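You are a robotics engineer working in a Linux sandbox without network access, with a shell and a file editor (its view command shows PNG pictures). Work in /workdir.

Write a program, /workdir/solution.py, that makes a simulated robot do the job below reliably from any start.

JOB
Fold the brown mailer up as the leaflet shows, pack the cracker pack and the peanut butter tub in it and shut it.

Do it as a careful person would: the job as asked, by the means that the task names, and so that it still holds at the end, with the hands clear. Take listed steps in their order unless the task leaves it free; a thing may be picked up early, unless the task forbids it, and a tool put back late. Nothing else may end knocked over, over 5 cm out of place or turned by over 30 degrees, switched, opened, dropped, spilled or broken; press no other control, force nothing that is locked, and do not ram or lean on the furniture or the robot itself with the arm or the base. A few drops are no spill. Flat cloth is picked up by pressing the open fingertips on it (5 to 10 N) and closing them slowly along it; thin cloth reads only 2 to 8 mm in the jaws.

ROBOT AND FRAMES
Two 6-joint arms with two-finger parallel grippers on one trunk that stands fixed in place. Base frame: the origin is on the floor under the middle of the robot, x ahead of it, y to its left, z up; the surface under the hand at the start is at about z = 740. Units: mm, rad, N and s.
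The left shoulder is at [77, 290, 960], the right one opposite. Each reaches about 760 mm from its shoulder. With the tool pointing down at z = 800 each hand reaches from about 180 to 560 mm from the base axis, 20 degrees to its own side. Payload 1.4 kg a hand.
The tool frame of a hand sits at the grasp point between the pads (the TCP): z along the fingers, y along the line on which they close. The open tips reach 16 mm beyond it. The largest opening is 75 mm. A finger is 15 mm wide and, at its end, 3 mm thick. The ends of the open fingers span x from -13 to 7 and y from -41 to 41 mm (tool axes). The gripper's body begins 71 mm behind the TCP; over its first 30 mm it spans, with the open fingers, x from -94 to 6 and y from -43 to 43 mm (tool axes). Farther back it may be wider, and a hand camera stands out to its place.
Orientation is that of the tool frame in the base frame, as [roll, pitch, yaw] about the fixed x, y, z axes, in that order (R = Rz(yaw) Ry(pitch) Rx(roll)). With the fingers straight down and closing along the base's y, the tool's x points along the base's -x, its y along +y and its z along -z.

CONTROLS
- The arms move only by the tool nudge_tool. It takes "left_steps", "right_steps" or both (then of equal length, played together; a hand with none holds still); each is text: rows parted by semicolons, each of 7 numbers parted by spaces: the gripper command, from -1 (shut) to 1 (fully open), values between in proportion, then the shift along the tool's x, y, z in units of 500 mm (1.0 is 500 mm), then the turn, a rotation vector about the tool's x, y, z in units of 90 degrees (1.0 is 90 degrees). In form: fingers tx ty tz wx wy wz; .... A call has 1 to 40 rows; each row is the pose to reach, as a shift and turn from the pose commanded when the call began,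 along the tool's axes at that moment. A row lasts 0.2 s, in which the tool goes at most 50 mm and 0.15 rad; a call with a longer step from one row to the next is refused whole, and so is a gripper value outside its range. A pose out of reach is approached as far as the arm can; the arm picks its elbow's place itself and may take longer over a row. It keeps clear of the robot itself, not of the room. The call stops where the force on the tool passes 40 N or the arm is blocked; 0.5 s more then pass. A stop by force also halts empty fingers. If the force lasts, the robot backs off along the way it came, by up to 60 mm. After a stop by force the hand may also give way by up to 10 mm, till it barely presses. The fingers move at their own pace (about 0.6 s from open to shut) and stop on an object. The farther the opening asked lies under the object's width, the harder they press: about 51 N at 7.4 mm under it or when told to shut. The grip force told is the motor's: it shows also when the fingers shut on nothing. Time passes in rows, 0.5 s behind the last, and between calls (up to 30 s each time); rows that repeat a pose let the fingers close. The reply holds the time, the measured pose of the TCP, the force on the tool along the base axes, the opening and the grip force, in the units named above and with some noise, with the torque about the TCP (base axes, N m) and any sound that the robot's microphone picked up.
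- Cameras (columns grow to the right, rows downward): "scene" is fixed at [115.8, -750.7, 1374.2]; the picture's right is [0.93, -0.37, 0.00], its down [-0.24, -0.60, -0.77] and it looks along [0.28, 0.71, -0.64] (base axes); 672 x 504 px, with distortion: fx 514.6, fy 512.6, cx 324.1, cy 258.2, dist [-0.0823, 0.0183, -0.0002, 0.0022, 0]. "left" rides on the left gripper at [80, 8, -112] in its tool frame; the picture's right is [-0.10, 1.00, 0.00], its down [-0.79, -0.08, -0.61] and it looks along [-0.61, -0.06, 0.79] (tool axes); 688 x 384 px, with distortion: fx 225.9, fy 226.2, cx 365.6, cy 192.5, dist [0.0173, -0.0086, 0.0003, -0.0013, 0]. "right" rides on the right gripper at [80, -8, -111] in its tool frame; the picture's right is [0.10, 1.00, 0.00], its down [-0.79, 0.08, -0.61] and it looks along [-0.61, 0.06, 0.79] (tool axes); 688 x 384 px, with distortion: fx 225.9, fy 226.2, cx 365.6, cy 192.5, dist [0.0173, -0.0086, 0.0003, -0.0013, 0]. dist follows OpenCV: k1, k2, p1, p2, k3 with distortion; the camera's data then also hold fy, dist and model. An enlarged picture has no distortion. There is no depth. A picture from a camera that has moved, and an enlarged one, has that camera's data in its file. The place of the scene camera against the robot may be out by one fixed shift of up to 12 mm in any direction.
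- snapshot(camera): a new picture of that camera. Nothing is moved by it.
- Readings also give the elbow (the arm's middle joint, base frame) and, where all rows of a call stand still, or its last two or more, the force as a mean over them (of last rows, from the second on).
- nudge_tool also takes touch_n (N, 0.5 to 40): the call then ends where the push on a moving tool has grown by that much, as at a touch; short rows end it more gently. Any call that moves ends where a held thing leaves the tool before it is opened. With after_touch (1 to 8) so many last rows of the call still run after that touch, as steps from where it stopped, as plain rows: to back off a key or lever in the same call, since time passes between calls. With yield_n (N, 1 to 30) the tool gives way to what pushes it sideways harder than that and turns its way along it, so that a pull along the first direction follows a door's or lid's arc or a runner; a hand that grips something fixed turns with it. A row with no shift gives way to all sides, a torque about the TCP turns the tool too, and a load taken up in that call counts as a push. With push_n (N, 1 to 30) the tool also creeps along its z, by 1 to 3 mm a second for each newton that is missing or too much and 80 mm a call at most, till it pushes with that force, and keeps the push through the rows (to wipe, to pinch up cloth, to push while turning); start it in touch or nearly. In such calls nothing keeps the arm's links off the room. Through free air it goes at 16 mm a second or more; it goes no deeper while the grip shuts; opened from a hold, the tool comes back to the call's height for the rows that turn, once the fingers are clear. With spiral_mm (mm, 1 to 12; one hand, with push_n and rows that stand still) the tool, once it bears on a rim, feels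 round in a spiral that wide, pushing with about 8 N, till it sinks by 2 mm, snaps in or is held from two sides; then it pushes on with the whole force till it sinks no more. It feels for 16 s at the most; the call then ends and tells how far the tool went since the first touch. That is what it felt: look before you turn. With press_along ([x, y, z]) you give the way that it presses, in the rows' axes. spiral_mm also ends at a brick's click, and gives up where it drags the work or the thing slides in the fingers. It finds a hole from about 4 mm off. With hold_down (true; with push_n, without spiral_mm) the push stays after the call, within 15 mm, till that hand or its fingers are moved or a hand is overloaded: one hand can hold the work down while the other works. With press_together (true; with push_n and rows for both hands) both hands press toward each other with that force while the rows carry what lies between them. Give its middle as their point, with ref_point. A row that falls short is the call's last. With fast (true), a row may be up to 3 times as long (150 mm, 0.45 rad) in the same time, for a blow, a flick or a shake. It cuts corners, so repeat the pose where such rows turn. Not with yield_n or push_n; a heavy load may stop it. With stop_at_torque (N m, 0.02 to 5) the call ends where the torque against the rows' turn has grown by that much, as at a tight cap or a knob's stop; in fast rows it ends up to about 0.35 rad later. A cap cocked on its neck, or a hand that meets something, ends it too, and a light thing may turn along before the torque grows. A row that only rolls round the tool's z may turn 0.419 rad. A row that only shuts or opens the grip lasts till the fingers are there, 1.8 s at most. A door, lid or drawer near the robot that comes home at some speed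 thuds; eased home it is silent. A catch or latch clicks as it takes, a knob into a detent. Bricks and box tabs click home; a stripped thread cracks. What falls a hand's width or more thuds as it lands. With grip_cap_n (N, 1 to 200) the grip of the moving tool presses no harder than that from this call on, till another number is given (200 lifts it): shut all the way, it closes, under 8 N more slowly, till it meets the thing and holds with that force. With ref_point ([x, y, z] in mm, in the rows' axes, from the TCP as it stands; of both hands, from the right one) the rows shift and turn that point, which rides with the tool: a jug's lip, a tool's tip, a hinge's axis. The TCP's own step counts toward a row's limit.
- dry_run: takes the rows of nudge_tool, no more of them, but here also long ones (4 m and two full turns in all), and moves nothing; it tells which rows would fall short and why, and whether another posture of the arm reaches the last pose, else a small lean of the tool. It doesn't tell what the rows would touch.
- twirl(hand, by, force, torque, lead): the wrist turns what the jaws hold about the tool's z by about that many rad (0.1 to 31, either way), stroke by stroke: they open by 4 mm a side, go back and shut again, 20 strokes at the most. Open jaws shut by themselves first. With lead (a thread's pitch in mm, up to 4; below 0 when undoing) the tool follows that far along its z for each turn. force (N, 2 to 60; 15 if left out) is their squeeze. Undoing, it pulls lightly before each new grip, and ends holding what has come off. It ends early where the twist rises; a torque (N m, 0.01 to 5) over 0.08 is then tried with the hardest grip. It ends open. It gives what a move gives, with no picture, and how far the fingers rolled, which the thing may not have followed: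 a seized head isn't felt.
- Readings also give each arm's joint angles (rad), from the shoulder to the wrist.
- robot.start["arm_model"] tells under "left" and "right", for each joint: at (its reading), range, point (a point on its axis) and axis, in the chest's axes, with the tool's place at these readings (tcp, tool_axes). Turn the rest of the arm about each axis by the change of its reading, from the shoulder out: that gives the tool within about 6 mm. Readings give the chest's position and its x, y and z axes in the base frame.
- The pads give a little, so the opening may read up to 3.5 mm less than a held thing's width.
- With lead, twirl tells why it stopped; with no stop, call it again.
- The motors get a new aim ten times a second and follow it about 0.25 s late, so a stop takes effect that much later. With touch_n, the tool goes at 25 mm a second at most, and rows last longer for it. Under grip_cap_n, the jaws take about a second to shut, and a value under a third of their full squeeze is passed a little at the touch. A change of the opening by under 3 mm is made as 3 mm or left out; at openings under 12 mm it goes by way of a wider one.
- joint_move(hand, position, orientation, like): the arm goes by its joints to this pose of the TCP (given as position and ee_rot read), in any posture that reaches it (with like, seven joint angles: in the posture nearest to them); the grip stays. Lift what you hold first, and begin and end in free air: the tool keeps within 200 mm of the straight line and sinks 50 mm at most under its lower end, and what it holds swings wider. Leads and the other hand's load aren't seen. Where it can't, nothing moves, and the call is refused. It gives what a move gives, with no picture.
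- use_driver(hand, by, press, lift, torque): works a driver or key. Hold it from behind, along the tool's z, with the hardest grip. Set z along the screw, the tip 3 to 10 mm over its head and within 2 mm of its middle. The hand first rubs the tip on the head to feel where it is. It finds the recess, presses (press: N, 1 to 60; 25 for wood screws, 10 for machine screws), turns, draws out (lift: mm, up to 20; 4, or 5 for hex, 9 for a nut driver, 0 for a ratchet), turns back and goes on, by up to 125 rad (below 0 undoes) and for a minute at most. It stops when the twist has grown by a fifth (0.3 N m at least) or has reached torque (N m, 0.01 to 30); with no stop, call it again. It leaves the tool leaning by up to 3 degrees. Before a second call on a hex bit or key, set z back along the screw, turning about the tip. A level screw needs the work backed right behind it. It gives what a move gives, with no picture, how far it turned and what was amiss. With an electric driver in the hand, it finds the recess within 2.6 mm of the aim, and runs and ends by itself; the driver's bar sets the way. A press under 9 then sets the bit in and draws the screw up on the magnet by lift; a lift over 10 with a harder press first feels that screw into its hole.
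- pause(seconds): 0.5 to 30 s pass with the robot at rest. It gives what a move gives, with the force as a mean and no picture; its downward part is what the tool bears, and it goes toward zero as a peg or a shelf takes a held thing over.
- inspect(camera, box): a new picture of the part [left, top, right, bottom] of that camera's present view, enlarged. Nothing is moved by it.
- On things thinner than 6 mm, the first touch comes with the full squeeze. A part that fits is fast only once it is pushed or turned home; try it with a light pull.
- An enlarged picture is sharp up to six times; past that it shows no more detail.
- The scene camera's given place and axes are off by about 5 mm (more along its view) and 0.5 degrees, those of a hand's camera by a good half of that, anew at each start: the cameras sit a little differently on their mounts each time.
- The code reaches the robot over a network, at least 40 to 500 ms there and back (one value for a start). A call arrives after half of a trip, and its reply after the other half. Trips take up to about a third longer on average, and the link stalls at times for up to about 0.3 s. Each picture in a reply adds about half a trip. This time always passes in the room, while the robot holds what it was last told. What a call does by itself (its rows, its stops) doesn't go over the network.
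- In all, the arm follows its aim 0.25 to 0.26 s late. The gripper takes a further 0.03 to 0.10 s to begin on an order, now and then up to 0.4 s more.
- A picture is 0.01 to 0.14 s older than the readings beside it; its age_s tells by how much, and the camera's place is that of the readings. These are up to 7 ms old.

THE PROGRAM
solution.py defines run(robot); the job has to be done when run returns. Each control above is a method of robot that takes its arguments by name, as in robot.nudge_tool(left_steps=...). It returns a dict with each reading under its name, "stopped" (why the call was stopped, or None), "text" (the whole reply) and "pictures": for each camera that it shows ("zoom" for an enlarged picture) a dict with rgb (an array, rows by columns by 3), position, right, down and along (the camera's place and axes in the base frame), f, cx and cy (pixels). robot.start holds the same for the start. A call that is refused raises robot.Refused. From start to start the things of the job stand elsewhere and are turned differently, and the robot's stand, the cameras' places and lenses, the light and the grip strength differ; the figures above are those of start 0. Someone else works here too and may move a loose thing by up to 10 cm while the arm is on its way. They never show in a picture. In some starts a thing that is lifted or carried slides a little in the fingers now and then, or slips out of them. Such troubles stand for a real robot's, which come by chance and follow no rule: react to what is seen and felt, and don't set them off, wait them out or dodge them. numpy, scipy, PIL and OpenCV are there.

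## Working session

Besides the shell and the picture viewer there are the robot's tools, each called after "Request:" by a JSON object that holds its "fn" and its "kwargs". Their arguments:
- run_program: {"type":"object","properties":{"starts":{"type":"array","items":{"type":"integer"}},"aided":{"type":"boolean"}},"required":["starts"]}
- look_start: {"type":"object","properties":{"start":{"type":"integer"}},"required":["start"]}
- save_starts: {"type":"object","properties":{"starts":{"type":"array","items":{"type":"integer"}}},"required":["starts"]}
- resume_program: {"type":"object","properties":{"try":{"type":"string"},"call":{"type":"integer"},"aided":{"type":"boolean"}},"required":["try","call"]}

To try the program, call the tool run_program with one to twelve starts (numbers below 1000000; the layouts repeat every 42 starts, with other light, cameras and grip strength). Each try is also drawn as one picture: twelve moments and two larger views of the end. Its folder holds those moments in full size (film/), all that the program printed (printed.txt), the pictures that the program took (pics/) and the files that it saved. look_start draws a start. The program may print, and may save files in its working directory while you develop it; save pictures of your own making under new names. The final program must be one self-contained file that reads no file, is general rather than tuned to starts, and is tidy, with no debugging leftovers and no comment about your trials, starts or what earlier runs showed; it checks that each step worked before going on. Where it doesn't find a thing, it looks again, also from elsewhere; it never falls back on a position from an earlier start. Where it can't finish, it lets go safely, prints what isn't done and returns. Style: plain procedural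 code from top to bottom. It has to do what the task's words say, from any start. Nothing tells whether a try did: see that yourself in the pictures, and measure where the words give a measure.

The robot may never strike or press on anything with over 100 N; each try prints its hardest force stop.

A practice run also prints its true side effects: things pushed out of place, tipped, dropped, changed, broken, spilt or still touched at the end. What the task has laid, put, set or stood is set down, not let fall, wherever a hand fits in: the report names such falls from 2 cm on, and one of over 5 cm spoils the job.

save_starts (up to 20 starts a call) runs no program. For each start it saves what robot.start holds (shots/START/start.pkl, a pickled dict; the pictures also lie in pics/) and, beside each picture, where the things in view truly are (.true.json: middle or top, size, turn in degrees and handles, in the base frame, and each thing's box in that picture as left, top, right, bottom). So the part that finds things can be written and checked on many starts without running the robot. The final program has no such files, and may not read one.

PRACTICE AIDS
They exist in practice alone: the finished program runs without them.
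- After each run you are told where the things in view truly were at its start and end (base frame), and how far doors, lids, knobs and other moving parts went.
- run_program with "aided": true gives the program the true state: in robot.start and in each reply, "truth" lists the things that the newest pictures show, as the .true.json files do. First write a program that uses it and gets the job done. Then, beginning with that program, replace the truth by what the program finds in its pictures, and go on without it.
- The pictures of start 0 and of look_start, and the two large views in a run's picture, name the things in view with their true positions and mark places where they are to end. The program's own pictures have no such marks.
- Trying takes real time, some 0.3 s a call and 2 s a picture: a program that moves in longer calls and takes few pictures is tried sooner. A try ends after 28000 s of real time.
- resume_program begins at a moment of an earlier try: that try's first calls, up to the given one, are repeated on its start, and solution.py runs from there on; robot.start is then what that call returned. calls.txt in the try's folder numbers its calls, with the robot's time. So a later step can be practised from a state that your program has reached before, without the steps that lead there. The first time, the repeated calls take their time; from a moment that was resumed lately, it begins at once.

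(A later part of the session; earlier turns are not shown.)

Request:
{"fn": "run_program", "kwargs": {"starts": [7,8,19,1,2,3,4,5,10,11,12,18], "aided": true}}

```text
start 7: the program ran to its end; ended at 929 s after 423 calls; force stops 0; side effects: none; picture: runs/082_start7/film.png
truly, at the start (base frame, mm): brown mailer middle [313.0, 48.0, 741.0], turned -69.0 degrees; cracker pack middle [407.0, -247.0, 749.0], turned 20.0 degrees; brown mailer inside top [317.0, 50.0, 743.0], turned -69.0 degrees; peanut butter tub middle [392.0, 415.0, 752.0], turned -124.0 degrees; brown mailer right outer wall middle [364.0, -85.0, 741.0], turned to 0.0 degrees (shut 90.0, open 0.0); brown mailer right front ear middle [268.0, -113.0, 741.0], turned to -0.0 degrees (shut 90.0, open 0.0); brown mailer left back ear middle [358.0, 210.0, 741.0], turned to 0.0 degrees (shut 90.0, open 0.0); brown mailer right wall top middle [377.0, -120.0, 741.0], turned to 0.0 degrees (shut 90.0, open 0.0); brown mailer left lid wing middle [457.0, 235.0, 741.0], turned to 0.0 degrees (shut 90.0, open 0.0); brown mailer right inner wall middle [391.0, -155.0, 741.0], turned to 0.0 degrees (shut 90.0, open 0.0); brown mailer left wall top middle [248.0, 217.0, 741.0], turned to 0.0 degrees (shut 90.0, open 0.0); brown mailer left outer wall middle [262.0, 182.0, 741.0], turned to 0.0 degrees (shut 90.0, open 0.0); brown mailer left inner wall middle [235.0, 252.0, 741.0], turned to 0.0 degrees (shut 90.0, open 0.0); brown mailer right back ear middle [454.0, -42.0, 741.0], turned to 0.0 degrees (shut 90.0, open 0.0); brown mailer front wall middle [219.0, 12.0, 741.0], turned to 0.0 degrees (shut 90.0, open 0.0); brown mailer back wall middle [407.0, 85.0, 741.0],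 turned to -0.0 degrees (shut 90.0, open 0.0)
truly, at the end (base frame, mm): brown mailer left wall top middle [407.0, 128.0, 811.0], turned to 89.1 degrees (shut 90.0, open 0.0); brown mailer left outer wall middle [406.0, 132.0, 776.0], turned to 89.6 degrees (shut 90.0, open 0.0); brown mailer left inner wall middle [407.0, 124.0, 777.0], turned to 90.3 degrees (shut 90.0, open 0.0); brown mailer left lid wing middle [407.0, 119.0, 782.0], turned to 93.3 degrees (shut 90.0, open 0.0); brown mailer right wall top middle [422.0, -82.0, 811.0], turned to 88.7 degrees (shut 90.0, open 0.0); brown mailer right outer wall middle [422.0, -85.0, 776.0], turned to 89.6 degrees (shut 90.0, open 0.0); brown mailer right inner wall middle [422.0, -78.0, 777.0], turned to 90.7 degrees (shut 90.0, open 0.0); orange t-shirt middle [315.0, -628.0, 768.0], its own corners (two of the hem, then the upper outer ends) [[317.0, -584.0, 742.0], [305.0, -654.0, 741.0], [381.0, -605.0, 751.0], [345.0, -554.0, 741.0]], the middle of its top edge [349.0, -572.0, 754.0], 19% lying open; brown mailer lid middle [415.0, 23.0, 808.0], turned to 90.9 degrees (shut 90.0, open 0.0); brown mailer front wall middle [348.0, 18.0, 776.0], turned to 89.2 degrees (shut 90.0, open 0.0); brown mailer tuck flap middle [351.0, 19.0, 775.0], turned to 88.7 degrees (shut 90.0, open 0.0); brown mailer back wall middle [480.0, 28.0, 776.0], turned to 91.1 degrees (shut 90.0, open 0.0)
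truly, parts that move: brown mailer right outer wall turns from 90 (shut) to 0 (open) degrees: 0 at the start, 0 to 90.4 on the way, 89.6 at the end; brown mailer right front ear turns from 90 (shut) to 0 (open) degrees: -0 at the start, -41.7 to 167.4 on the way, 89.6 at the end; brown mailer left back ear turns from 90 (shut) to 0 (open) degrees: 0 at the start, 0 to 127 on the way, 89.6 at the end; brown mailer right wall top turns from 90 (shut) to 0 (open) degrees: 0 at the start, 0 to 98.6 on the way, 88.7 at the end; brown mailer left lid wing turns from 90 (shut) to 0 (open) degrees: 0 at the start, -1.4 to 166.6 on the way, 93.3 at the end; brown mailer right inner wall turns from 90 (shut) to 0 (open) degrees: 0 at the start, -0.1 to 99.6 on the way, 90.7 at the end; brown mailer left wall top turns from 90 (shut) to 0 (open) degrees: 0 at the start, 0 to 99 on the way, 89.1 at the end; brown mailer left outer wall turns from 90 (shut) to 0 (open) degrees: 0 at the start, 0 to 90.4 on the way, 89.6 at the end
The mailer is folded, packed and shut.

start 8: the program ran to its end; ended at 1001 s after 470 calls; force stops 7, the hardest at 40 N; side effects: none; picture: runs/082_start8/film.png
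truly, at the start (base frame, mm): brown mailer middle [440.0, -165.0, 741.0], turned -127.0 degrees; cracker pack middle [516.0, -529.0, 749.0], turned -79.0 degrees; brown mailer inside top [443.0, -167.0, 743.0], turned -127.0 degrees; peanut butter tub middle [531.0, 210.0, 752.0], turned -53.0 degrees; brown mailer right front ear middle [279.0, -212.0, 741.0], turned to -0.0 degrees (shut 90.0, open 0.0); brown mailer right outer wall middle [354.0, -278.0, 741.0], turned to 0.0 degrees (shut 90.0, open 0.0); brown mailer right wall top middle [331.0, -308.0, 741.0], turned to 0.0 degrees (shut 90.0, open 0.0); brown mailer right inner wall middle [308.0, -338.0, 741.0], turned to 0.0 degrees (shut 90.0, open 0.0); brown mailer front wall middle [360.0, -104.0, 741.0], turned to 0.0 degrees (shut 90.0, open 0.0); brown mailer right back ear middle [438.0, -332.0, 741.0], turned to 0.0 degrees (shut 90.0, open 0.0); brown mailer back wall middle [521.0, -226.0, 741.0], turned to -0.0 degrees (shut 90.0, open 0.0); brown mailer right lid wing middle [526.0, -384.0, 741.0], turned to 0.0 degrees (shut 90.0, open 0.0); brown mailer left front ear middle [443.0, 3.0, 741.0], turned to -0.0 degrees (shut 90.0, open 0.0); brown mailer left outer wall middle [527.0, -51.0, 741.0], turned to 0.0 degrees (shut 90.0, open 0.0); brown mailer lid middle [600.0, -286.0, 741.0], turned to 0.0 degrees (shut 90.0, open 0.0); brown mailer left back ear middle [601.0, -117.0, 741.0], turned to 0.0 degrees (shut 90.0, open 0.0)
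truly, at the end (base frame, mm): brown mailer middle [395.0, -214.0, 741.0], turned -155.0 degrees; cracker pack middle [371.0, -185.0, 752.0], turned 25.0 degrees; brown mailer inside top [397.0, -218.0, 743.0], turned -155.0 degrees; peanut butter tub middle [445.0, -148.0, 755.0], turned -115.0 degrees; brown mailer right lid wing middle [329.0, -300.0, 879.0], turned to 90.9 degrees (shut 90.0, open 0.0); brown mailer tuck flap middle [417.0, -262.0, 935.0], turned to 104.7 degrees (shut 90.0, open 0.0); brown mailer right wall top middle [300.0, -259.0, 811.0], turned to 90.2 degrees (shut 90.0, open 0.0); brown mailer lid middle [427.0, -282.0, 875.0], turned to -7.0 degrees (shut 90.0, open 0.0); brown mailer right outer wall middle [297.0, -261.0, 776.0], turned to 89.6 degrees (shut 90.0, open 0.0); brown mailer right inner wall middle [303.0, -258.0, 776.0], turned to 89.2 degrees (shut 90.0, open 0.0); brown mailer back wall middle [423.0, -275.0, 776.0], turned to 89.7 degrees (shut 90.0, open 0.0); brown mailer left lid wing middle [505.0, -217.0, 879.0], turned to 85.9 degrees (shut 90.0, open 0.0); brown mailer front wall middle [366.0, -154.0, 776.0], turned to 89.9 degrees (shut 90.0, open 0.0); brown mailer left wall top middle [490.0, -169.0, 811.0], turned to 82.3 degrees (shut 90.0, open 0.0); brown mailer left inner wall middle [486.0, -171.0, 777.0], turned to 97.1 degrees (shut 90.0, open 0.0); brown mailer left outer wall middle [493.0, -168.0, 776.0], turned to 89.6 degrees (shut 90.0, open 0.0)
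truly, parts that move: brown mailer right front ear turns from 90 (shut) to 0 (open) degrees: -0 at the start, -41.7 to 160.1 on the way, 89.6 at the end; brown mailer right outer wall turns from 90 (shut) to 0 (open) degrees: 0 at the start, 0 to 90.4 on the way, 89.6 at the end; brown mailer right wall top turns from 90 (shut) to 0 (open) degrees: 0 at the start, 0 to 99.3 on the way, 90.2 at the end; brown mailer right inner wall turns from 90 (shut) to 0 (open) degrees: 0 at the start, -0.1 to 101.4 on the way, 89.2 at the end; brown mailer front wall turns from 90 (shut) to 0 (open) degrees: 0 at the start, 0 to 151.1 on the way, 89.9 at the end; brown mailer right back ear turns from 90 (shut) to 0 (open) degrees: 0 at the start, -0.1 to 171 on the way, 89.6 at the end; brown mailer back wall turns from 90 (shut) to 0 (open) degrees: -0 at the start, -0.1 to 91.1 on the way, 89.7 at the end; brown mailer right lid wing turns from 90 (shut) to 0 (open) degrees: 0 at the start, -1.2 to 164.2 on the way, 90.9 at the end
Not done: the mailer can no longer be made out

start 19: the program ran to its end; ended at 377 s after 194 calls; force stops 0; side effects: none; picture: runs/082_start19/film.png
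truly, at the start (base frame, mm): brown mailer middle [282.0, 46.0, 741.0], turned -85.0 degrees; cracker pack middle [388.0, -326.0, 749.0], turned 55.0 degrees; brown mailer inside top [286.0, 46.0, 743.0], turned -85.0 degrees; peanut butter tub middle [380.0, 394.0, 752.0], turned -118.0 degrees; brown mailer left back ear middle [369.0, 189.0, 741.0], turned to 0.0 degrees (shut 90.0, open 0.0); brown mailer left outer wall middle [269.0, 188.0, 741.0], turned to 0.0 degrees (shut 90.0, open 0.0); brown mailer left wall top middle [265.0, 226.0, 741.0], turned to 0.0 degrees (shut 90.0, open 0.0); brown mailer left inner wall middle [262.0, 263.0, 741.0], turned to 0.0 degrees (shut 90.0, open 0.0); brown mailer left lid wing middle [471.0, 186.0, 741.0], turned to 0.0 degrees (shut 90.0, open 0.0); brown mailer right outer wall middle [295.0, -97.0, 741.0], turned to 0.0 degrees (shut 90.0, open 0.0); brown mailer right front ear middle [195.0, -98.0, 741.0], turned to -0.0 degrees (shut 90.0, open 0.0); brown mailer right wall top middle [298.0, -134.0, 741.0], turned to 0.0 degrees (shut 90.0, open 0.0); brown mailer back wall middle [382.0, 55.0, 741.0], turned to -0.0 degrees (shut 90.0, open 0.0); brown mailer right inner wall middle [301.0, -172.0, 741.0], turned to 0.0 degrees (shut 90.0, open 0.0); brown mailer left front ear middle [170.0, 171.0, 741.0], turned to -0.0 degrees (shut 90.0, open 0.0); brown mailer front wall middle [181.0, 37.0, 741.0], turned to 0.0 degrees (shut 90.0, open 0.0)
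truly, at the end (base frame, mm): brown mailer middle [377.0, 2.0, 741.0], turned -92.0 degrees; cracker pack middle [423.0, -394.0, 749.0], turned 89.0 degrees; brown mailer inside top [381.0, 2.0, 743.0], turned -92.0 degrees; peanut butter tub middle [380.0, 394.0, 752.0], turned -118.0 degrees; brown mailer left inner wall middle [385.0, 220.0, 742.0], turned to -0.1 degrees (shut 90.0, open 0.0); brown mailer right inner wall middle [368.0, -216.0, 742.0], turned to -0.1 degrees (shut 90.0, open 0.0); brown mailer left wall top middle [384.0, 183.0, 742.0], turned to 0.2 degrees (shut 90.0, open 0.0); brown mailer right wall top middle [370.0, -179.0, 742.0], turned to 0.1 degrees (shut 90.0, open 0.0); brown mailer left front ear middle [282.0, 141.0, 742.0], turned to 0.4 degrees (shut 90.0, open 0.0); brown mailer left outer wall middle [382.0, 145.0, 742.0], turned to 0.1 degrees (shut 90.0, open 0.0); brown mailer right front ear middle [272.0, -129.0, 742.0], turned to 0.2 degrees (shut 90.0, open 0.0); brown mailer right outer wall middle [371.0, -141.0, 742.0], turned to 0.2 degrees (shut 90.0, open 0.0); brown mailer left back ear middle [453.0, 104.0, 786.0], turned to 89.7 degrees (shut 90.0, open 0.0); brown mailer right back ear middle [445.0, -106.0, 786.0], turned to 89.6 degrees (shut 90.0, open 0.0); brown mailer right lid wing middle [541.0, -128.0, 829.0], turned to 0.0 degrees (shut 90.0, open 0.0); brown mailer left lid wing middle [550.0, 118.0, 829.0], turned to 0.1 degrees (shut 90.0, open 0.0)
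truly, parts that move: brown mailer left back ear turns from 90 (shut) to 0 (open) degrees: 0 at the start, 0 to 127.1 on the way, 89.7 at the end; brown mailer left outer wall turns from 90 (shut) to 0 (open) degrees: 0 at the start, 0 to 0.6 on the way, 0.1 at the end; brown mailer left wall top turns from 90 (shut) to 0 (open) degrees: 0 at the start, 0 to 0.3 on the way, 0.2 at the end; brown mailer left inner wall turns from 90 (shut) to 0 (open) degrees: 0 at the start, -0.1 to 0 on the way, -0.1 at the end; brown mailer left lid wing turns from 90 (shut) to 0 (open) degrees: 0 at the start, 0 to 0.2 on the way, 0.1 at the end; brown mailer right outer wall turns from 90 (shut) to 0 (open) degrees: 0 at the start, 0 to 0.4 on the way, 0.2 at the end; brown mailer right front ear turns from 90 (shut) to 0 (open) degrees: -0 at the start, -0 to 0.2 on the way, 0.2 at the end; brown mailer right wall top turns from 90 (shut) to 0 (open) degrees: 0 at the start, 0 to 0.4 on the way, 0.1 at the end
Not done: the front panel could not be lifted

start 1: the program ran to its end; ended at 1108 s after 452 calls; force stops 0; side effects: none; picture: runs/082_start1/film.png
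truly, at the start (base frame, mm): brown mailer middle [350.0, 84.0, 741.0], turned -88.0 degrees; cracker pack middle [416.0, -354.0, 749.0], turned 106.0 degrees; brown mailer inside top [354.0, 84.0, 743.0], turned -88.0 degrees; peanut butter tub middle [471.0, 325.0, 752.0], turned -73.0 degrees; brown mailer right front ear middle [255.0, -54.0, 741.0], turned to -0.0 degrees (shut 90.0, open 0.0); brown mailer right wall top middle [356.0, -97.0, 741.0], turned to 0.0 degrees (shut 90.0, open 0.0); brown mailer right outer wall middle [355.0, -59.0, 741.0], turned to 0.0 degrees (shut 90.0, open 0.0); brown mailer right inner wall middle [357.0, -134.0, 741.0], turned to 0.0 degrees (shut 90.0, open 0.0); brown mailer front wall middle [249.0, 80.0, 741.0], turned to 0.0 degrees (shut 90.0, open 0.0); brown mailer right back ear middle [454.0, -47.0, 741.0], turned to 0.0 degrees (shut 90.0, open 0.0); brown mailer left inner wall middle [342.0, 302.0, 741.0], turned to 0.0 degrees (shut 90.0, open 0.0); brown mailer left wall top middle [343.0, 265.0, 741.0], turned to 0.0 degrees (shut 90.0, open 0.0); brown mailer back wall middle [451.0, 88.0, 741.0], turned to -0.0 degrees (shut 90.0, open 0.0); brown mailer left front ear middle [245.0, 215.0, 741.0], turned to -0.0 degrees (shut 90.0, open 0.0); brown mailer left outer wall middle [345.0, 227.0, 741.0], turned to 0.0 degrees (shut 90.0, open 0.0); brown mailer right lid wing middle [555.0, -32.0, 741.0], turned to 0.0 degrees (shut 90.0, open 0.0)
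truly, at the end (base frame, mm): brown mailer middle [392.0, 22.0, 741.0], turned -89.0 degrees; brown mailer left wall top middle [390.0, 127.0, 811.0], turned to 86.5 degrees (shut 90.0, open 0.0); brown mailer left outer wall middle [390.0, 131.0, 776.0], turned to 89.6 degrees (shut 90.0, open 0.0); brown mailer left inner wall middle [390.0, 124.0, 777.0], turned to 92.9 degrees (shut 90.0, open 0.0); brown mailer left lid wing middle [390.0, 116.0, 782.0], turned to 96.5 degrees (shut 90.0, open 0.0); brown mailer right wall top middle [394.0, -83.0, 811.0], turned to 82.8 degrees (shut 90.0, open 0.0); brown mailer right outer wall middle [394.0, -86.0, 776.0], turned to 89.6 degrees (shut 90.0, open 0.0); brown mailer right inner wall middle [393.0, -79.0, 777.0], turned to 96.6 degrees (shut 90.0, open 0.0); brown mailer right lid wing middle [394.0, -75.0, 782.0], turned to 90.4 degrees (shut 90.0, open 0.0); brown mailer lid middle [392.0, 22.0, 808.0], turned to 91.0 degrees (shut 90.0, open 0.0); brown mailer front wall middle [325.0, 21.0, 776.0], turned to 89.3 degrees (shut 90.0, open 0.0); brown mailer tuck flap middle [328.0, 21.0, 775.0], turned to 88.6 degrees (shut 90.0, open 0.0); brown mailer back wall middle [458.0, 23.0, 776.0], turned to 91.0 degrees (shut 90.0, open 0.0); orange t-shirt middle [365.0, -728.0, 768.0], its own corners (two of the hem, then the upper outer ends) [[367.0, -684.0, 742.0], [355.0, -754.0, 741.0], [431.0, -705.0, 751.0], [395.0, -654.0, 741.0]], the middle of its top edge [399.0, -672.0, 754.0], 19% lying open
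truly, parts that move: brown mailer right front ear turns from 90 (shut) to 0 (open) degrees: -0 at the start, -41.6 to 158.8 on the way, 89.6 at the end; brown mailer right wall top turns from 90 (shut) to 0 (open) degrees: 0 at the start, 0 to 83.3 on the way, 82.8 at the end; brown mailer right outer wall turns from 90 (shut) to 0 (open) degrees: 0 at the start, 0 to 90.4 on the way, 89.6 at the end; brown mailer right inner wall turns from 90 (shut) to 0 (open) degrees: 0 at the start, -0.1 to 111.7 on the way, 96.6 at the end; brown mailer front wall turns from 90 (shut) to 0 (open) degrees: 0 at the start, 0 to 149.7 on the way, 89.3 at the end; brown mailer right back ear turns from 90 (shut) to 0 (open) degrees: 0 at the start, 0 to 152.8 on the way, 89.6 at the end; brown mailer left inner wall turns from 90 (shut) to 0 (open) degrees: 0 at the start, -0.1 to 110.1 on the way, 92.9 at the end; brown mailer left wall top turns from 90 (shut) to 0 (open) degrees: 0 at the start, 0 to 98.6 on the way, 86.5 at the end
The mailer is folded, packed and shut.

start 2: the program ran to its end; ended at 614 s after 296 calls; force stops 0; side effects: none; picture: runs/082_start2/film.png
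truly, at the start (base frame, mm): brown mailer middle [322.0, 39.0, 741.0], turned -108.0 degrees; cracker pack middle [401.0, -286.0, 749.0], turned 57.0 degrees; brown mailer inside top [326.0, 37.0, 743.0], turned -108.0 degrees; peanut butter tub middle [427.0, 340.0, 752.0], turned -65.0 degrees; brown mailer right outer wall middle [279.0, -98.0, 741.0], turned to 0.0 degrees (shut 90.0, open 0.0); brown mailer left outer wall middle [365.0, 175.0, 741.0], turned to 0.0 degrees (shut 90.0, open 0.0); brown mailer left wall top middle [377.0, 211.0, 741.0], turned to 0.0 degrees (shut 90.0, open 0.0); brown mailer right back ear middle [376.0, -120.0, 741.0], turned to 0.0 degrees (shut 90.0, open 0.0); brown mailer right wall top middle [267.0, -134.0, 741.0], turned to 0.0 degrees (shut 90.0, open 0.0); brown mailer left inner wall middle [388.0, 247.0, 741.0], turned to 0.0 degrees (shut 90.0, open 0.0); brown mailer left front ear middle [268.0, 197.0, 741.0], turned to -0.0 degrees (shut 90.0, open 0.0); brown mailer right inner wall middle [256.0, -169.0, 741.0], turned to 0.0 degrees (shut 90.0, open 0.0); brown mailer back wall middle [418.0, 8.0, 741.0], turned to -0.0 degrees (shut 90.0, open 0.0); brown mailer left back ear middle [458.0, 137.0, 741.0], turned to 0.0 degrees (shut 90.0, open 0.0); brown mailer right front ear middle [186.0, -60.0, 741.0], turned to -0.0 degrees (shut 90.0, open 0.0); brown mailer right lid wing middle [477.0, -140.0, 741.0], turned to 0.0 degrees (shut 90.0, open 0.0)
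truly, at the end (base frame, mm): brown mailer middle [406.0, 9.0, 741.0], turned -84.0 degrees; cracker pack middle [431.0, -389.0, 749.0], turned 90.0 degrees; brown mailer inside top [410.0, 9.0, 743.0], turned -84.0 degrees; peanut butter tub middle [424.0, 364.0, 752.0], turned -64.0 degrees; brown mailer left inner wall middle [382.0, 226.0, 742.0], turned to -0.1 degrees (shut 90.0, open 0.0); brown mailer left wall top middle [386.0, 189.0, 742.0], turned to 0.1 degrees (shut 90.0, open 0.0); brown mailer left lid wing middle [473.0, 140.0, 876.0], turned to 0.0 degrees (shut 90.0, open 0.0); brown mailer left front ear middle [358.0, 110.0, 774.0], turned to 88.8 degrees (shut 90.0, open 0.0); brown mailer left outer wall middle [390.0, 151.0, 742.0], turned to 0.0 degrees (shut 90.0, open 0.0); brown mailer right wall top middle [418.0, -96.0, 811.0], turned to 77.7 degrees (shut 90.0, open 0.0); brown mailer right front ear middle [382.0, -100.0, 774.0], turned to 89.6 degrees (shut 90.0, open 0.0); brown mailer right lid wing middle [493.0, -104.0, 876.0], turned to 15.5 degrees (shut 90.0, open 0.0); brown mailer left back ear middle [434.0, 120.0, 778.0], turned to 86.0 degrees (shut 90.0, open 0.0); brown mailer right outer wall middle [418.0, -99.0, 776.0], turned to 89.7 degrees (shut 90.0, open 0.0); brown mailer right inner wall middle [417.0, -92.0, 778.0], turned to 101.6 degrees (shut 90.0, open 0.0); brown mailer right back ear middle [458.0, -91.0, 778.0], turned to 90.1 degrees (shut 90.0, open 0.0)
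truly, parts that move: brown mailer right outer wall turns from 90 (shut) to 0 (open) degrees: 0 at the start, 0 to 90.4 on the way, 89.7 at the end; brown mailer left outer wall turns from 90 (shut) to 0 (open) degrees: 0 at the start, 0 to 4 on the way, 0 at the end; brown mailer left wall top turns from 90 (shut) to 0 (open) degrees: 0 at the start, 0 to 0.4 on the way, 0.1 at the end; brown mailer right back ear turns from 90 (shut) to 0 (open) degrees: 0 at the start, 0 to 144.8 on the way, 90.1 at the end; brown mailer right wall top turns from 90 (shut) to 0 (open) degrees: 0 at the start, 0 to 78.6 on the way, 77.7 at the end; brown mailer left inner wall turns from 90 (shut) to 0 (open) degrees: 0 at the start, -0.1 to 0 on the way, -0.1 at the end; brown mailer left front ear turns from 90 (shut) to 0 (open) degrees: -0 at the start, -41.2 to 166.7 on the way, 88.8 at the end; brown mailer right inner wall turns from 90 (shut) to 0 (open) degrees: 0 at the start, -0.1 to 111.4 on the way, 101.6 at the end
Not done: the tabs of the right wall did not click into their slots

start 3: the program ran to its end; ended at 864 s after 411 calls; force stops 0; side effects: none; picture: runs/082_start3/film.png
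truly, at the start (base frame, mm): brown mailer middle [360.0, -91.0, 741.0], turned -77.0 degrees; cracker pack middle [471.0, -479.0, 749.0], turned 159.0 degrees; brown mailer inside top [364.0, -90.0, 743.0], turned -77.0 degrees; peanut butter tub middle [479.0, 244.0, 752.0], turned -102.0 degrees; brown mailer right front ear middle [293.0, -245.0, 741.0], turned to -0.0 degrees (shut 90.0, open 0.0); brown mailer front wall middle [262.0, -113.0, 741.0], turned to 0.0 degrees (shut 90.0, open 0.0); brown mailer right outer wall middle [392.0, -230.0, 741.0], turned to 0.0 degrees (shut 90.0, open 0.0); brown mailer right wall top middle [401.0, -267.0, 741.0], turned to 0.0 degrees (shut 90.0, open 0.0); brown mailer right inner wall middle [409.0, -303.0, 741.0], turned to 0.0 degrees (shut 90.0, open 0.0); brown mailer right back ear middle [487.0, -200.0, 741.0], turned to 0.0 degrees (shut 90.0, open 0.0); brown mailer left front ear middle [232.0, 18.0, 741.0], turned to -0.0 degrees (shut 90.0, open 0.0); brown mailer back wall middle [458.0, -68.0, 741.0], turned to -0.0 degrees (shut 90.0, open 0.0); brown mailer left inner wall middle [310.0, 122.0, 741.0], turned to 0.0 degrees (shut 90.0, open 0.0); brown mailer left outer wall middle [327.0, 49.0, 741.0], turned to 0.0 degrees (shut 90.0, open 0.0); brown mailer left wall top middle [319.0, 86.0, 741.0], turned to 0.0 degrees (shut 90.0, open 0.0); brown mailer left back ear middle [426.0, 63.0, 741.0], turned to 0.0 degrees (shut 90.0, open 0.0)
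truly, at the end (base frame, mm): brown mailer right wall top middle [390.0, -121.0, 810.0], turned to 91.8 degrees (shut 90.0, open 0.0); brown mailer right outer wall middle [390.0, -124.0, 776.0], turned to 89.6 degrees (shut 90.0, open 0.0); brown mailer right inner wall middle [390.0, -117.0, 776.0], turned to 87.6 degrees (shut 90.0, open 0.0); brown mailer right lid wing middle [390.0, -113.0, 782.0], turned to 90.1 degrees (shut 90.0, open 0.0); brown mailer left wall top middle [398.0, 89.0, 811.0], turned to 86.5 degrees (shut 90.0, open 0.0); brown mailer left outer wall middle [399.0, 93.0, 776.0], turned to 89.6 degrees (shut 90.0, open 0.0); brown mailer left inner wall middle [398.0, 85.0, 777.0], turned to 92.9 degrees (shut 90.0, open 0.0); brown mailer left lid wing middle [398.0, 81.0, 782.0], turned to 89.9 degrees (shut 90.0, open 0.0); brown mailer lid middle [394.0, -16.0, 808.0], turned to 90.9 degrees (shut 90.0, open 0.0); brown mailer front wall middle [327.0, -13.0, 776.0], turned to 89.2 degrees (shut 90.0, open 0.0); brown mailer tuck flap middle [330.0, -13.0, 775.0], turned to 88.7 degrees (shut 90.0, open 0.0); brown mailer back wall middle [460.0, -19.0, 776.0], turned to 91.1 degrees (shut 90.0, open 0.0)
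truly, parts that move: brown mailer right front ear turns from 90 (shut) to 0 (open) degrees: -0 at the start, -41.5 to 162 on the way, 89.6 at the end; brown mailer front wall turns from 90 (shut) to 0 (open) degrees: 0 at the start, 0 to 149.6 on the way, 89.2 at the end; brown mailer right outer wall turns from 90 (shut) to 0 (open) degrees: 0 at the start, 0 to 90.4 on the way, 89.6 at the end; brown mailer right wall top turns from 90 (shut) to 0 (open) degrees: 0 at the start, 0 to 99.2 on the way, 91.8 at the end; brown mailer right inner wall turns from 90 (shut) to 0 (open) degrees: 0 at the start, -0.1 to 99.4 on the way, 87.6 at the end; brown mailer right back ear turns from 90 (shut) to 0 (open) degrees: 0 at the start, 0 to 165.9 on the way, 89.6 at the end; brown mailer left front ear turns from 90 (shut) to 0 (open) degrees: -0 at the start, -41.5 to 165.6 on the way, 89.6 at the end; brown mailer back wall turns from 90 (shut) to 0 (open) degrees: -0 at the start, -0 to 91.1 on the way, 91.1 at the end
The mailer is folded, packed and shut.

start 4: the program ran to its end; ended at 317 s after 156 calls; force stops 1, the hardest at 40 N; side effects: none; picture: runs/082_start4/film.png
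truly, at the start (base frame, mm): brown mailer middle [376.0, 96.0, 741.0], turned -98.0 degrees; cracker pack middle [528.0, -313.0, 749.0], turned 111.0 degrees; brown mailer inside top [380.0, 96.0, 743.0], turned -98.0 degrees; peanut butter tub middle [520.0, 369.0, 752.0], turned -90.0 degrees; brown mailer left outer wall middle [395.0, 238.0, 741.0], turned to 0.0 degrees (shut 90.0, open 0.0); brown mailer left front ear middle [295.0, 244.0, 741.0], turned to -0.0 degrees (shut 90.0, open 0.0); brown mailer front wall middle [276.0, 110.0, 741.0], turned to 0.0 degrees (shut 90.0, open 0.0); brown mailer left wall top middle [401.0, 275.0, 741.0], turned to 0.0 degrees (shut 90.0, open 0.0); brown mailer left back ear middle [493.0, 216.0, 741.0], turned to 0.0 degrees (shut 90.0, open 0.0); brown mailer left inner wall middle [406.0, 312.0, 741.0], turned to 0.0 degrees (shut 90.0, open 0.0); brown mailer back wall middle [476.0, 82.0, 741.0], turned to -0.0 degrees (shut 90.0, open 0.0); brown mailer right front ear middle [258.0, -24.0, 741.0], turned to -0.0 degrees (shut 90.0, open 0.0); brown mailer right outer wall middle [356.0, -46.0, 741.0], turned to 0.0 degrees (shut 90.0, open 0.0); brown mailer left lid wing middle [592.0, 190.0, 741.0], turned to 0.0 degrees (shut 90.0, open 0.0); brown mailer lid middle [574.0, 69.0, 741.0], turned to 0.0 degrees (shut 90.0, open 0.0); brown mailer right back ear middle [456.0, -51.0, 741.0], turned to 0.0 degrees (shut 90.0, open 0.0)
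truly, at the end (base frame, mm): brown mailer middle [377.0, 16.0, 742.0], turned -91.0 degrees; cracker pack middle [433.0, -384.0, 749.0], turned -90.0 degrees; brown mailer inside top [381.0, 16.0, 743.0], turned -91.0 degrees; peanut butter tub middle [520.0, 369.0, 752.0], turned -90.0 degrees; brown mailer right inner wall middle [373.0, -202.0, 742.0], turned to -0.1 degrees (shut 90.0, open 0.0); brown mailer left inner wall middle [382.0, 234.0, 742.0], turned to -0.1 degrees (shut 90.0, open 0.0); brown mailer left wall top middle [381.0, 197.0, 742.0], turned to 0.1 degrees (shut 90.0, open 0.0); brown mailer right wall top middle [373.0, -165.0, 742.0], turned to 0.2 degrees (shut 90.0, open 0.0); brown mailer left front ear middle [280.0, 153.0, 742.0], turned to 0.1 degrees (shut 90.0, open 0.0); brown mailer left outer wall middle [380.0, 159.0, 742.0], turned to 0.1 degrees (shut 90.0, open 0.0); brown mailer right outer wall middle [374.0, -127.0, 742.0], turned to 0.2 degrees (shut 90.0, open 0.0); brown mailer right front ear middle [275.0, -117.0, 742.0], turned to 0.4 degrees (shut 90.0, open 0.0); brown mailer left back ear middle [479.0, 118.0, 772.0], turned to 91.9 degrees (shut 90.0, open 0.0); brown mailer right back ear middle [475.0, -89.0, 772.0], turned to 93.1 degrees (shut 90.0, open 0.0); brown mailer front wall middle [276.0, 18.0, 742.0], turned to 0.1 degrees (shut 90.0, open 0.0); brown mailer right lid wing middle [576.0, -111.0, 742.0], turned to 0.1 degrees (shut 90.0, open 0.0)
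truly, parts that move: brown mailer left outer wall turns from 90 (shut) to 0 (open) degrees: 0 at the start, 0 to 0.5 on the way, 0.1 at the end; brown mailer left front ear turns from 90 (shut) to 0 (open) degrees: -0 at the start, -0 to 0.1 on the way, 0.1 at the end; brown mailer front wall turns from 90 (shut) to 0 (open) degrees: 0 at the start, 0 to 0.4 on the way, 0.1 at the end; brown mailer left wall top turns from 90 (shut) to 0 (open) degrees: 0 at the start, 0 to 0.2 on the way, 0.1 at the end; brown mailer left back ear turns from 90 (shut) to 0 (open) degrees: 0 at the start, 0 to 160.1 on the way, 91.9 at the end; brown mailer left inner wall turns from 90 (shut) to 0 (open) degrees: 0 at the start, -0.1 to 0 on the way, -0.1 at the end; brown mailer back wall turns from 90 (shut) to 0 (open) degrees: -0 at the start, -0.1 to 0.1 on the way, -0.1 at the end; brown mailer right front ear turns from 90 (shut) to 0 (open) degrees: -0 at the start, -0 to 0.4 on the way, 0.4 at the end
Not done: the front panel could not be lifted

start 5: the program ran to its end; ended at 903 s after 421 calls; force stops 0; side effects: none; picture: runs/082_start5/film.png
truly, at the start (base frame, mm): brown mailer middle [361.0, 54.0, 741.0], turned -76.0 degrees; cracker pack middle [479.0, -313.0, 749.0], turned -153.0 degrees; brown mailer inside top [365.0, 55.0, 743.0], turned -76.0 degrees; peanut butter tub middle [466.0, 395.0, 752.0], turned -111.0 degrees; brown mailer left outer wall middle [327.0, 193.0, 741.0], turned to 0.0 degrees (shut 90.0, open 0.0); brown mailer left wall top middle [318.0, 230.0, 741.0], turned to 0.0 degrees (shut 90.0, open 0.0); brown mailer left back ear middle [426.0, 209.0, 741.0], turned to 0.0 degrees (shut 90.0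, open 0.0); brown mailer right front ear middle [296.0, -101.0, 741.0], turned to -0.0 degrees (shut 90.0, open 0.0); brown mailer left inner wall middle [309.0, 266.0, 741.0], turned to 0.0 degrees (shut 90.0, open 0.0); brown mailer left front ear middle [232.0, 162.0, 741.0], turned to -0.0 degrees (shut 90.0, open 0.0); brown mailer right wall top middle [404.0, -121.0, 741.0], turned to 0.0 degrees (shut 90.0, open 0.0); brown mailer back wall middle [459.0, 78.0, 741.0], turned to -0.0 degrees (shut 90.0, open 0.0); brown mailer right outer wall middle [395.0, -85.0, 741.0], turned to 0.0 degrees (shut 90.0, open 0.0); brown mailer right inner wall middle [413.0, -158.0, 741.0], turned to 0.0 degrees (shut 90.0, open 0.0); brown mailer front wall middle [263.0, 30.0, 741.0], turned to 0.0 degrees (shut 90.0, open 0.0); brown mailer left lid wing middle [527.0, 222.0, 741.0], turned to 0.0 degrees (shut 90.0, open 0.0)
truly, at the end (base frame, mm): brown mailer middle [435.0, -13.0, 741.0], turned -84.0 degrees; brown mailer right wall top middle [446.0, -117.0, 811.0], turned to 84.4 degrees (shut 90.0, open 0.0); brown mailer right outer wall middle [447.0, -120.0, 776.0], turned to 89.6 degrees (shut 90.0, open 0.0); brown mailer left wall top middle [424.0, 92.0, 811.0], turned to 90.4 degrees (shut 90.0, open 0.0); brown mailer right inner wall middle [446.0, -113.0, 777.0], turned to 95.0 degrees (shut 90.0, open 0.0); brown mailer left outer wall middle [423.0, 95.0, 776.0], turned to 89.6 degrees (shut 90.0, open 0.0); brown mailer left inner wall middle [424.0, 88.0, 776.0], turned to 89.0 degrees (shut 90.0, open 0.0); brown mailer left lid wing middle [425.0, 84.0, 782.0], turned to 89.2 degrees (shut 90.0, open 0.0); brown mailer front wall middle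 [368.0, -20.0, 776.0], turned to 89.2 degrees (shut 90.0, open 0.0); brown mailer tuck flap middle [371.0, -19.0, 775.0], turned to 88.7 degrees (shut 90.0, open 0.0); brown mailer lid middle [435.0, -13.0, 808.0], turned to 90.9 degrees (shut 90.0, open 0.0); orange t-shirt middle [365.0, -678.0, 768.0], its own corners (two of the hem, then the upper outer ends) [[367.0, -634.0, 742.0], [355.0, -704.0, 741.0], [431.0, -655.0, 751.0], [395.0, -604.0, 741.0]], the middle of its top edge [399.0, -622.0, 754.0], 19% lying open; brown mailer back wall middle [500.0, -6.0, 776.0], turned to 91.1 degrees (shut 90.0, open 0.0)
truly, parts that move: brown mailer left outer wall turns from 90 (shut) to 0 (open) degrees: 0 at the start, 0 to 90.4 on the way, 89.6 at the end; brown mailer left wall top turns from 90 (shut) to 0 (open) degrees: 0 at the start, 0 to 98.6 on the way, 90.4 at the end; brown mailer left back ear turns from 90 (shut) to 0 (open) degrees: 0 at the start, 0 to 153.9 on the way, 89.6 at the end; brown mailer right front ear turns from 90 (shut) to 0 (open) degrees: -0 at the start, -41 to 163.6 on the way, 89.6 at the end; brown mailer left inner wall turns from 90 (shut) to 0 (open) degrees: 0 at the start, -0.1 to 99.1 on the way, 89 at the end; brown mailer left front ear turns from 90 (shut) to 0 (open) degrees: -0 at the start, -41 to 163.2 on the way, 89.6 at the end; brown mailer right wall top turns from 90 (shut) to 0 (open) degrees: 0 at the start, 0 to 99.3 on the way, 84.4 at the end; brown mailer back wall turns from 90 (shut) to 0 (open) degrees: -0 at the start, -0 to 91.1 on the way, 91.1 at the end
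The mailer is folded, packed and shut.

start 10: the program ran to its end; ended at 695 s after 314 calls; force stops 0; side effects: none; picture: runs/082_start10/film.png
truly, at the start (base frame, mm): brown mailer middle [309.0, -25.0, 741.0], turned -58.0 degrees; cracker pack middle [426.0, -326.0, 749.0], turned 179.0 degrees; brown mailer inside top [312.0, -23.0, 743.0], turned -58.0 degrees; peanut butter tub middle [395.0, 332.0, 752.0], turned -105.0 degrees; brown mailer left back ear middle [322.0, 142.0, 741.0], turned to 0.0 degrees (shut 90.0, open 0.0); brown mailer left outer wall middle [233.0, 97.0, 741.0], turned to 0.0 degrees (shut 90.0, open 0.0); brown mailer left wall top middle [213.0, 129.0, 741.0], turned to 0.0 degrees (shut 90.0, open 0.0); brown mailer back wall middle [395.0, 29.0, 741.0], turned to -0.0 degrees (shut 90.0, open 0.0); brown mailer left inner wall middle [194.0, 160.0, 741.0], turned to 0.0 degrees (shut 90.0, open 0.0); brown mailer left lid wing middle [415.0, 186.0, 741.0], turned to 0.0 degrees (shut 90.0, open 0.0); brown mailer lid middle [479.0, 81.0, 741.0], turned to 0.0 degrees (shut 90.0, open 0.0); brown mailer left front ear middle [153.0, 37.0, 741.0], turned to -0.0 degrees (shut 90.0, open 0.0); brown mailer front wall middle [223.0, -78.0, 741.0], turned to 0.0 degrees (shut 90.0, open 0.0); brown mailer right front ear middle [295.0, -192.0, 741.0], turned to -0.0 degrees (shut 90.0, open 0.0); brown mailer right outer wall middle [384.0, -146.0, 741.0], turned to 0.0 degrees (shut 90.0, open 0.0); brown mailer right wall top middle [404.0, -178.0, 741.0], turned to 0.0 degrees (shut 90.0, open 0.0)
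truly, at the end (base frame, mm): brown mailer middle [308.0, 127.0, 785.0], turned -97.0 degrees; cracker pack middle [432.0, -385.0, 749.0], turned -88.0 degrees; brown mailer inside top [312.0, 127.0, 783.0], turned -97.0 degrees; peanut butter tub middle [420.0, 371.0, 752.0], turned -105.0 degrees; brown mailer left front ear middle [314.0, 237.0, 840.0], turned to 80.2 degrees (shut 90.0, open 0.0); brown mailer left inner wall middle [335.0, 344.0, 785.0], turned to -0.1 degrees (shut 90.0, open 0.0); brown mailer left wall top middle [331.0, 307.0, 785.0], turned to 0.0 degrees (shut 90.0, open 0.0); brown mailer left outer wall middle [326.0, 269.0, 785.0], turned to -0.1 degrees (shut 90.0, open 0.0); brown mailer front wall middle [277.0, 131.0, 857.0], turned to 82.8 degrees (shut 90.0, open 0.0); brown mailer left back ear middle [405.0, 223.0, 772.0], turned to 85.8 degrees (shut 90.0, open 0.0); brown mailer left lid wing middle [508.0, 227.0, 742.0], turned to -0.5 degrees (shut 90.0, open 0.0); brown mailer back wall middle [393.0, 117.0, 742.0], turned to 40.6 degrees (shut 90.0, open 0.0); brown mailer right wall top middle [326.0, -29.0, 827.0], turned to 39.3 degrees (shut 90.0, open 0.0); brown mailer right front ear middle [288.0, 24.0, 839.0], turned to 89.5 degrees (shut 90.0, open 0.0); brown mailer right inner wall middle [341.0, 0.0, 842.0], turned to 64.2 degrees (shut 90.0, open 0.0); brown mailer right outer wall middle [309.0, -4.0, 805.0], turned to 50.1 degrees (shut 90.0, open 0.0)
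truly, parts that move: brown mailer left back ear turns from 90 (shut) to 0 (open) degrees: 0 at the start, -0.1 to 136.5 on the way, 85.8 at the end; brown mailer left outer wall turns from 90 (shut) to 0 (open) degrees: 0 at the start, -0.1 to 3.2 on the way, -0.1 at the end; brown mailer left wall top turns from 90 (shut) to 0 (open) degrees: 0 at the start, 0 to 0.3 on the way, 0 at the end; brown mailer back wall turns from 90 (shut) to 0 (open) degrees: -0 at the start, -0 to 91.2 on the way, 40.6 at the end; brown mailer left inner wall turns from 90 (shut) to 0 (open) degrees: 0 at the start, -0.1 to 0 on the way, -0.1 at the end; brown mailer left lid wing turns from 90 (shut) to 0 (open) degrees: 0 at the start, -2 to 0.2 on the way, -0.5 at the end; brown mailer lid turns from 90 (shut) to 0 (open) degrees: 0 at the start, -2 to 0.3 on the way, -1.5 at the end; brown mailer left front ear turns from 90 (shut) to 0 (open) degrees: -0 at the start, -41.9 to 162.9 on the way, 80.2 at the end
Not done: the tabs of the right wall did not click into their slots

start 11: the program ran to its end; ended at 901 s after 399 calls; force stops 2, the hardest at 40 N; side effects: none; picture: runs/082_start11/film.png
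truly, at the start (base frame, mm): brown mailer middle [426.0, 3.0, 741.0], turned -57.0 degrees; cracker pack middle [443.0, -452.0, 749.0], turned -103.0 degrees; brown mailer inside top [429.0, 6.0, 743.0], turned -57.0 degrees; peanut butter tub middle [451.0, 248.0, 752.0], turned -118.0 degrees; brown mailer right front ear middle [415.0, -164.0, 741.0], turned to -0.0 degrees (shut 90.0, open 0.0); brown mailer front wall middle [341.0, -51.0, 741.0], turned to 0.0 degrees (shut 90.0, open 0.0); brown mailer right outer wall middle [503.0, -117.0, 741.0], turned to 0.0 degrees (shut 90.0, open 0.0); brown mailer right wall top middle [524.0, -149.0, 741.0], turned to 0.0 degrees (shut 90.0, open 0.0); brown mailer right inner wall middle [544.0, -180.0, 741.0], turned to 0.0 degrees (shut 90.0, open 0.0); brown mailer left inner wall middle [308.0, 187.0, 741.0], turned to 0.0 degrees (shut 90.0, open 0.0); brown mailer left front ear middle [269.0, 63.0, 741.0], turned to -0.0 degrees (shut 90.0, open 0.0); brown mailer right back ear middle [583.0, -56.0, 741.0], turned to 0.0 degrees (shut 90.0, open 0.0); brown mailer left wall top middle [328.0, 155.0, 741.0], turned to 0.0 degrees (shut 90.0, open 0.0); brown mailer back wall middle [511.0, 58.0, 741.0], turned to -0.0 degrees (shut 90.0, open 0.0); brown mailer left back ear middle [436.0, 171.0, 741.0], turned to 0.0 degrees (shut 90.0, open 0.0); brown mailer left outer wall middle [348.0, 124.0, 741.0], turned to 0.0 degrees (shut 90.0, open 0.0)
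truly, at the end (base frame, mm): brown mailer middle [411.0, 11.0, 741.0], turned -85.0 degrees; brown mailer left wall top middle [401.0, 116.0, 811.0], turned to 89.2 degrees (shut 90.0, open 0.0); brown mailer left outer wall middle [401.0, 119.0, 776.0], turned to 89.6 degrees (shut 90.0, open 0.0); brown mailer left inner wall middle [402.0, 112.0, 777.0], turned to 90.2 degrees (shut 90.0, open 0.0); brown mailer left lid wing middle [402.0, 105.0, 782.0], turned to 96.4 degrees (shut 90.0, open 0.0); brown mailer right wall top middle [421.0, -94.0, 811.0], turned to 85.3 degrees (shut 90.0, open 0.0); brown mailer right outer wall middle [421.0, -97.0, 776.0], turned to 89.6 degrees (shut 90.0, open 0.0); brown mailer right inner wall middle [421.0, -90.0, 777.0], turned to 94.0 degrees (shut 90.0, open 0.0); brown mailer lid middle [411.0, 11.0, 808.0], turned to 90.9 degrees (shut 90.0, open 0.0); brown mailer front wall middle [344.0, 5.0, 776.0], turned to 89.3 degrees (shut 90.0, open 0.0); brown mailer tuck flap middle [347.0, 5.0, 775.0], turned to 88.7 degrees (shut 90.0, open 0.0); brown mailer back wall middle [477.0, 17.0, 776.0], turned to 91.1 degrees (shut 90.0, open 0.0)
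truly, parts that move: brown mailer right front ear turns from 90 (shut) to 0 (open) degrees: -0 at the start, -41 to 164 on the way, 89.6 at the end; brown mailer front wall turns from 90 (shut) to 0 (open) degrees: 0 at the start, 0 to 148.5 on the way, 89.3 at the end; brown mailer right outer wall turns from 90 (shut) to 0 (open) degrees: 0 at the start, 0 to 90.4 on the way, 89.6 at the end; brown mailer right wall top turns from 90 (shut) to 0 (open) degrees: 0 at the start, 0 to 99.4 on the way, 85.3 at the end; brown mailer right inner wall turns from 90 (shut) to 0 (open) degrees: 0 at the start, -0.2 to 108.6 on the way, 94 at the end; brown mailer left inner wall turns from 90 (shut) to 0 (open) degrees: 0 at the start, -0.1 to 109.6 on the way, 90.2 at the end; brown mailer left front ear turns from 90 (shut) to 0 (open) degrees: -0 at the start, -41 to 162.9 on the way, 89.6 at the end; brown mailer right back ear turns from 90 (shut) to 0 (open) degrees: 0 at the start, 0 to 167.3 on the way, 89.6 at the end
The mailer is folded, packed and shut.

start 12: the program ran to its end; ended at 818 s after 382 calls; force stops 0; side effects: none; picture: runs/082_start12/film.png
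truly, at the start (base frame, mm): brown mailer middle [365.0, -39.0, 741.0], turned -123.0 degrees; cracker pack middle [425.0, -411.0, 749.0], turned 67.0 degrees; brown mailer inside top [369.0, -41.0, 743.0], turned -123.0 degrees; peanut butter tub middle [357.0, 249.0, 752.0], turned -66.0 degrees; brown mailer front wall middle [281.0, 16.0, 741.0], turned to 0.0 degrees (shut 90.0, open 0.0); brown mailer left front ear middle [356.0, 129.0, 741.0], turned to -0.0 degrees (shut 90.0, open 0.0); brown mailer right front ear middle [208.0, -97.0, 741.0], turned to -0.0 degrees (shut 90.0, open 0.0); brown mailer left outer wall middle [444.0, 81.0, 741.0], turned to 0.0 degrees (shut 90.0, open 0.0); orange t-shirt middle [315.0, -778.0, 768.0], its own corners (two of the hem, then the upper outer ends) [[317.0, -734.0, 742.0], [305.0, -804.0, 741.0], [381.0, -755.0, 751.0], [345.0, -704.0, 741.0]], the middle of its top edge [349.0, -722.0, 754.0], 19% lying open; brown mailer left wall top middle [464.0, 113.0, 741.0], turned to 0.0 degrees (shut 90.0, open 0.0); brown mailer right outer wall middle [287.0, -159.0, 741.0], turned to 0.0 degrees (shut 90.0, open 0.0); brown mailer left inner wall middle [485.0, 144.0, 741.0], turned to 0.0 degrees (shut 90.0, open 0.0); brown mailer back wall middle [450.0, -94.0, 741.0], turned to -0.0 degrees (shut 90.0, open 0.0); brown mailer right wall top middle [266.0, -190.0, 741.0], turned to 0.0 degrees (shut 90.0, open 0.0); brown mailer left back ear middle [523.0, 20.0, 741.0], turned to 0.0 degrees (shut 90.0, open 0.0); brown mailer right inner wall middle [246.0, -221.0, 741.0], turned to 0.0 degrees (shut 90.0, open 0.0)
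truly, at the end (base frame, mm): brown mailer right wall top middle [430.0, -131.0, 810.0], turned to 91.4 degrees (shut 90.0, open 0.0); brown mailer right outer wall middle [431.0, -134.0, 776.0], turned to 89.6 degrees (shut 90.0, open 0.0); brown mailer right inner wall middle [430.0, -127.0, 776.0], turned to 88.0 degrees (shut 90.0, open 0.0); brown mailer left wall top middle [410.0, 78.0, 811.0], turned to 87.6 degrees (shut 90.0, open 0.0); brown mailer left outer wall middle [409.0, 82.0, 776.0], turned to 89.6 degrees (shut 90.0, open 0.0); brown mailer left inner wall middle [410.0, 75.0, 777.0], turned to 91.8 degrees (shut 90.0, open 0.0); brown mailer left lid wing middle [411.0, 71.0, 782.0], turned to 89.2 degrees (shut 90.0, open 0.0); brown mailer front wall middle [353.0, -33.0, 776.0], turned to 89.2 degrees (shut 90.0, open 0.0); brown mailer tuck flap middle [356.0, -33.0, 775.0], turned to 88.7 degrees (shut 90.0, open 0.0); brown mailer lid middle [420.0, -26.0, 808.0], turned to 90.9 degrees (shut 90.0, open 0.0); brown mailer back wall middle [486.0, -20.0, 776.0], turned to 91.1 degrees (shut 90.0, open 0.0)
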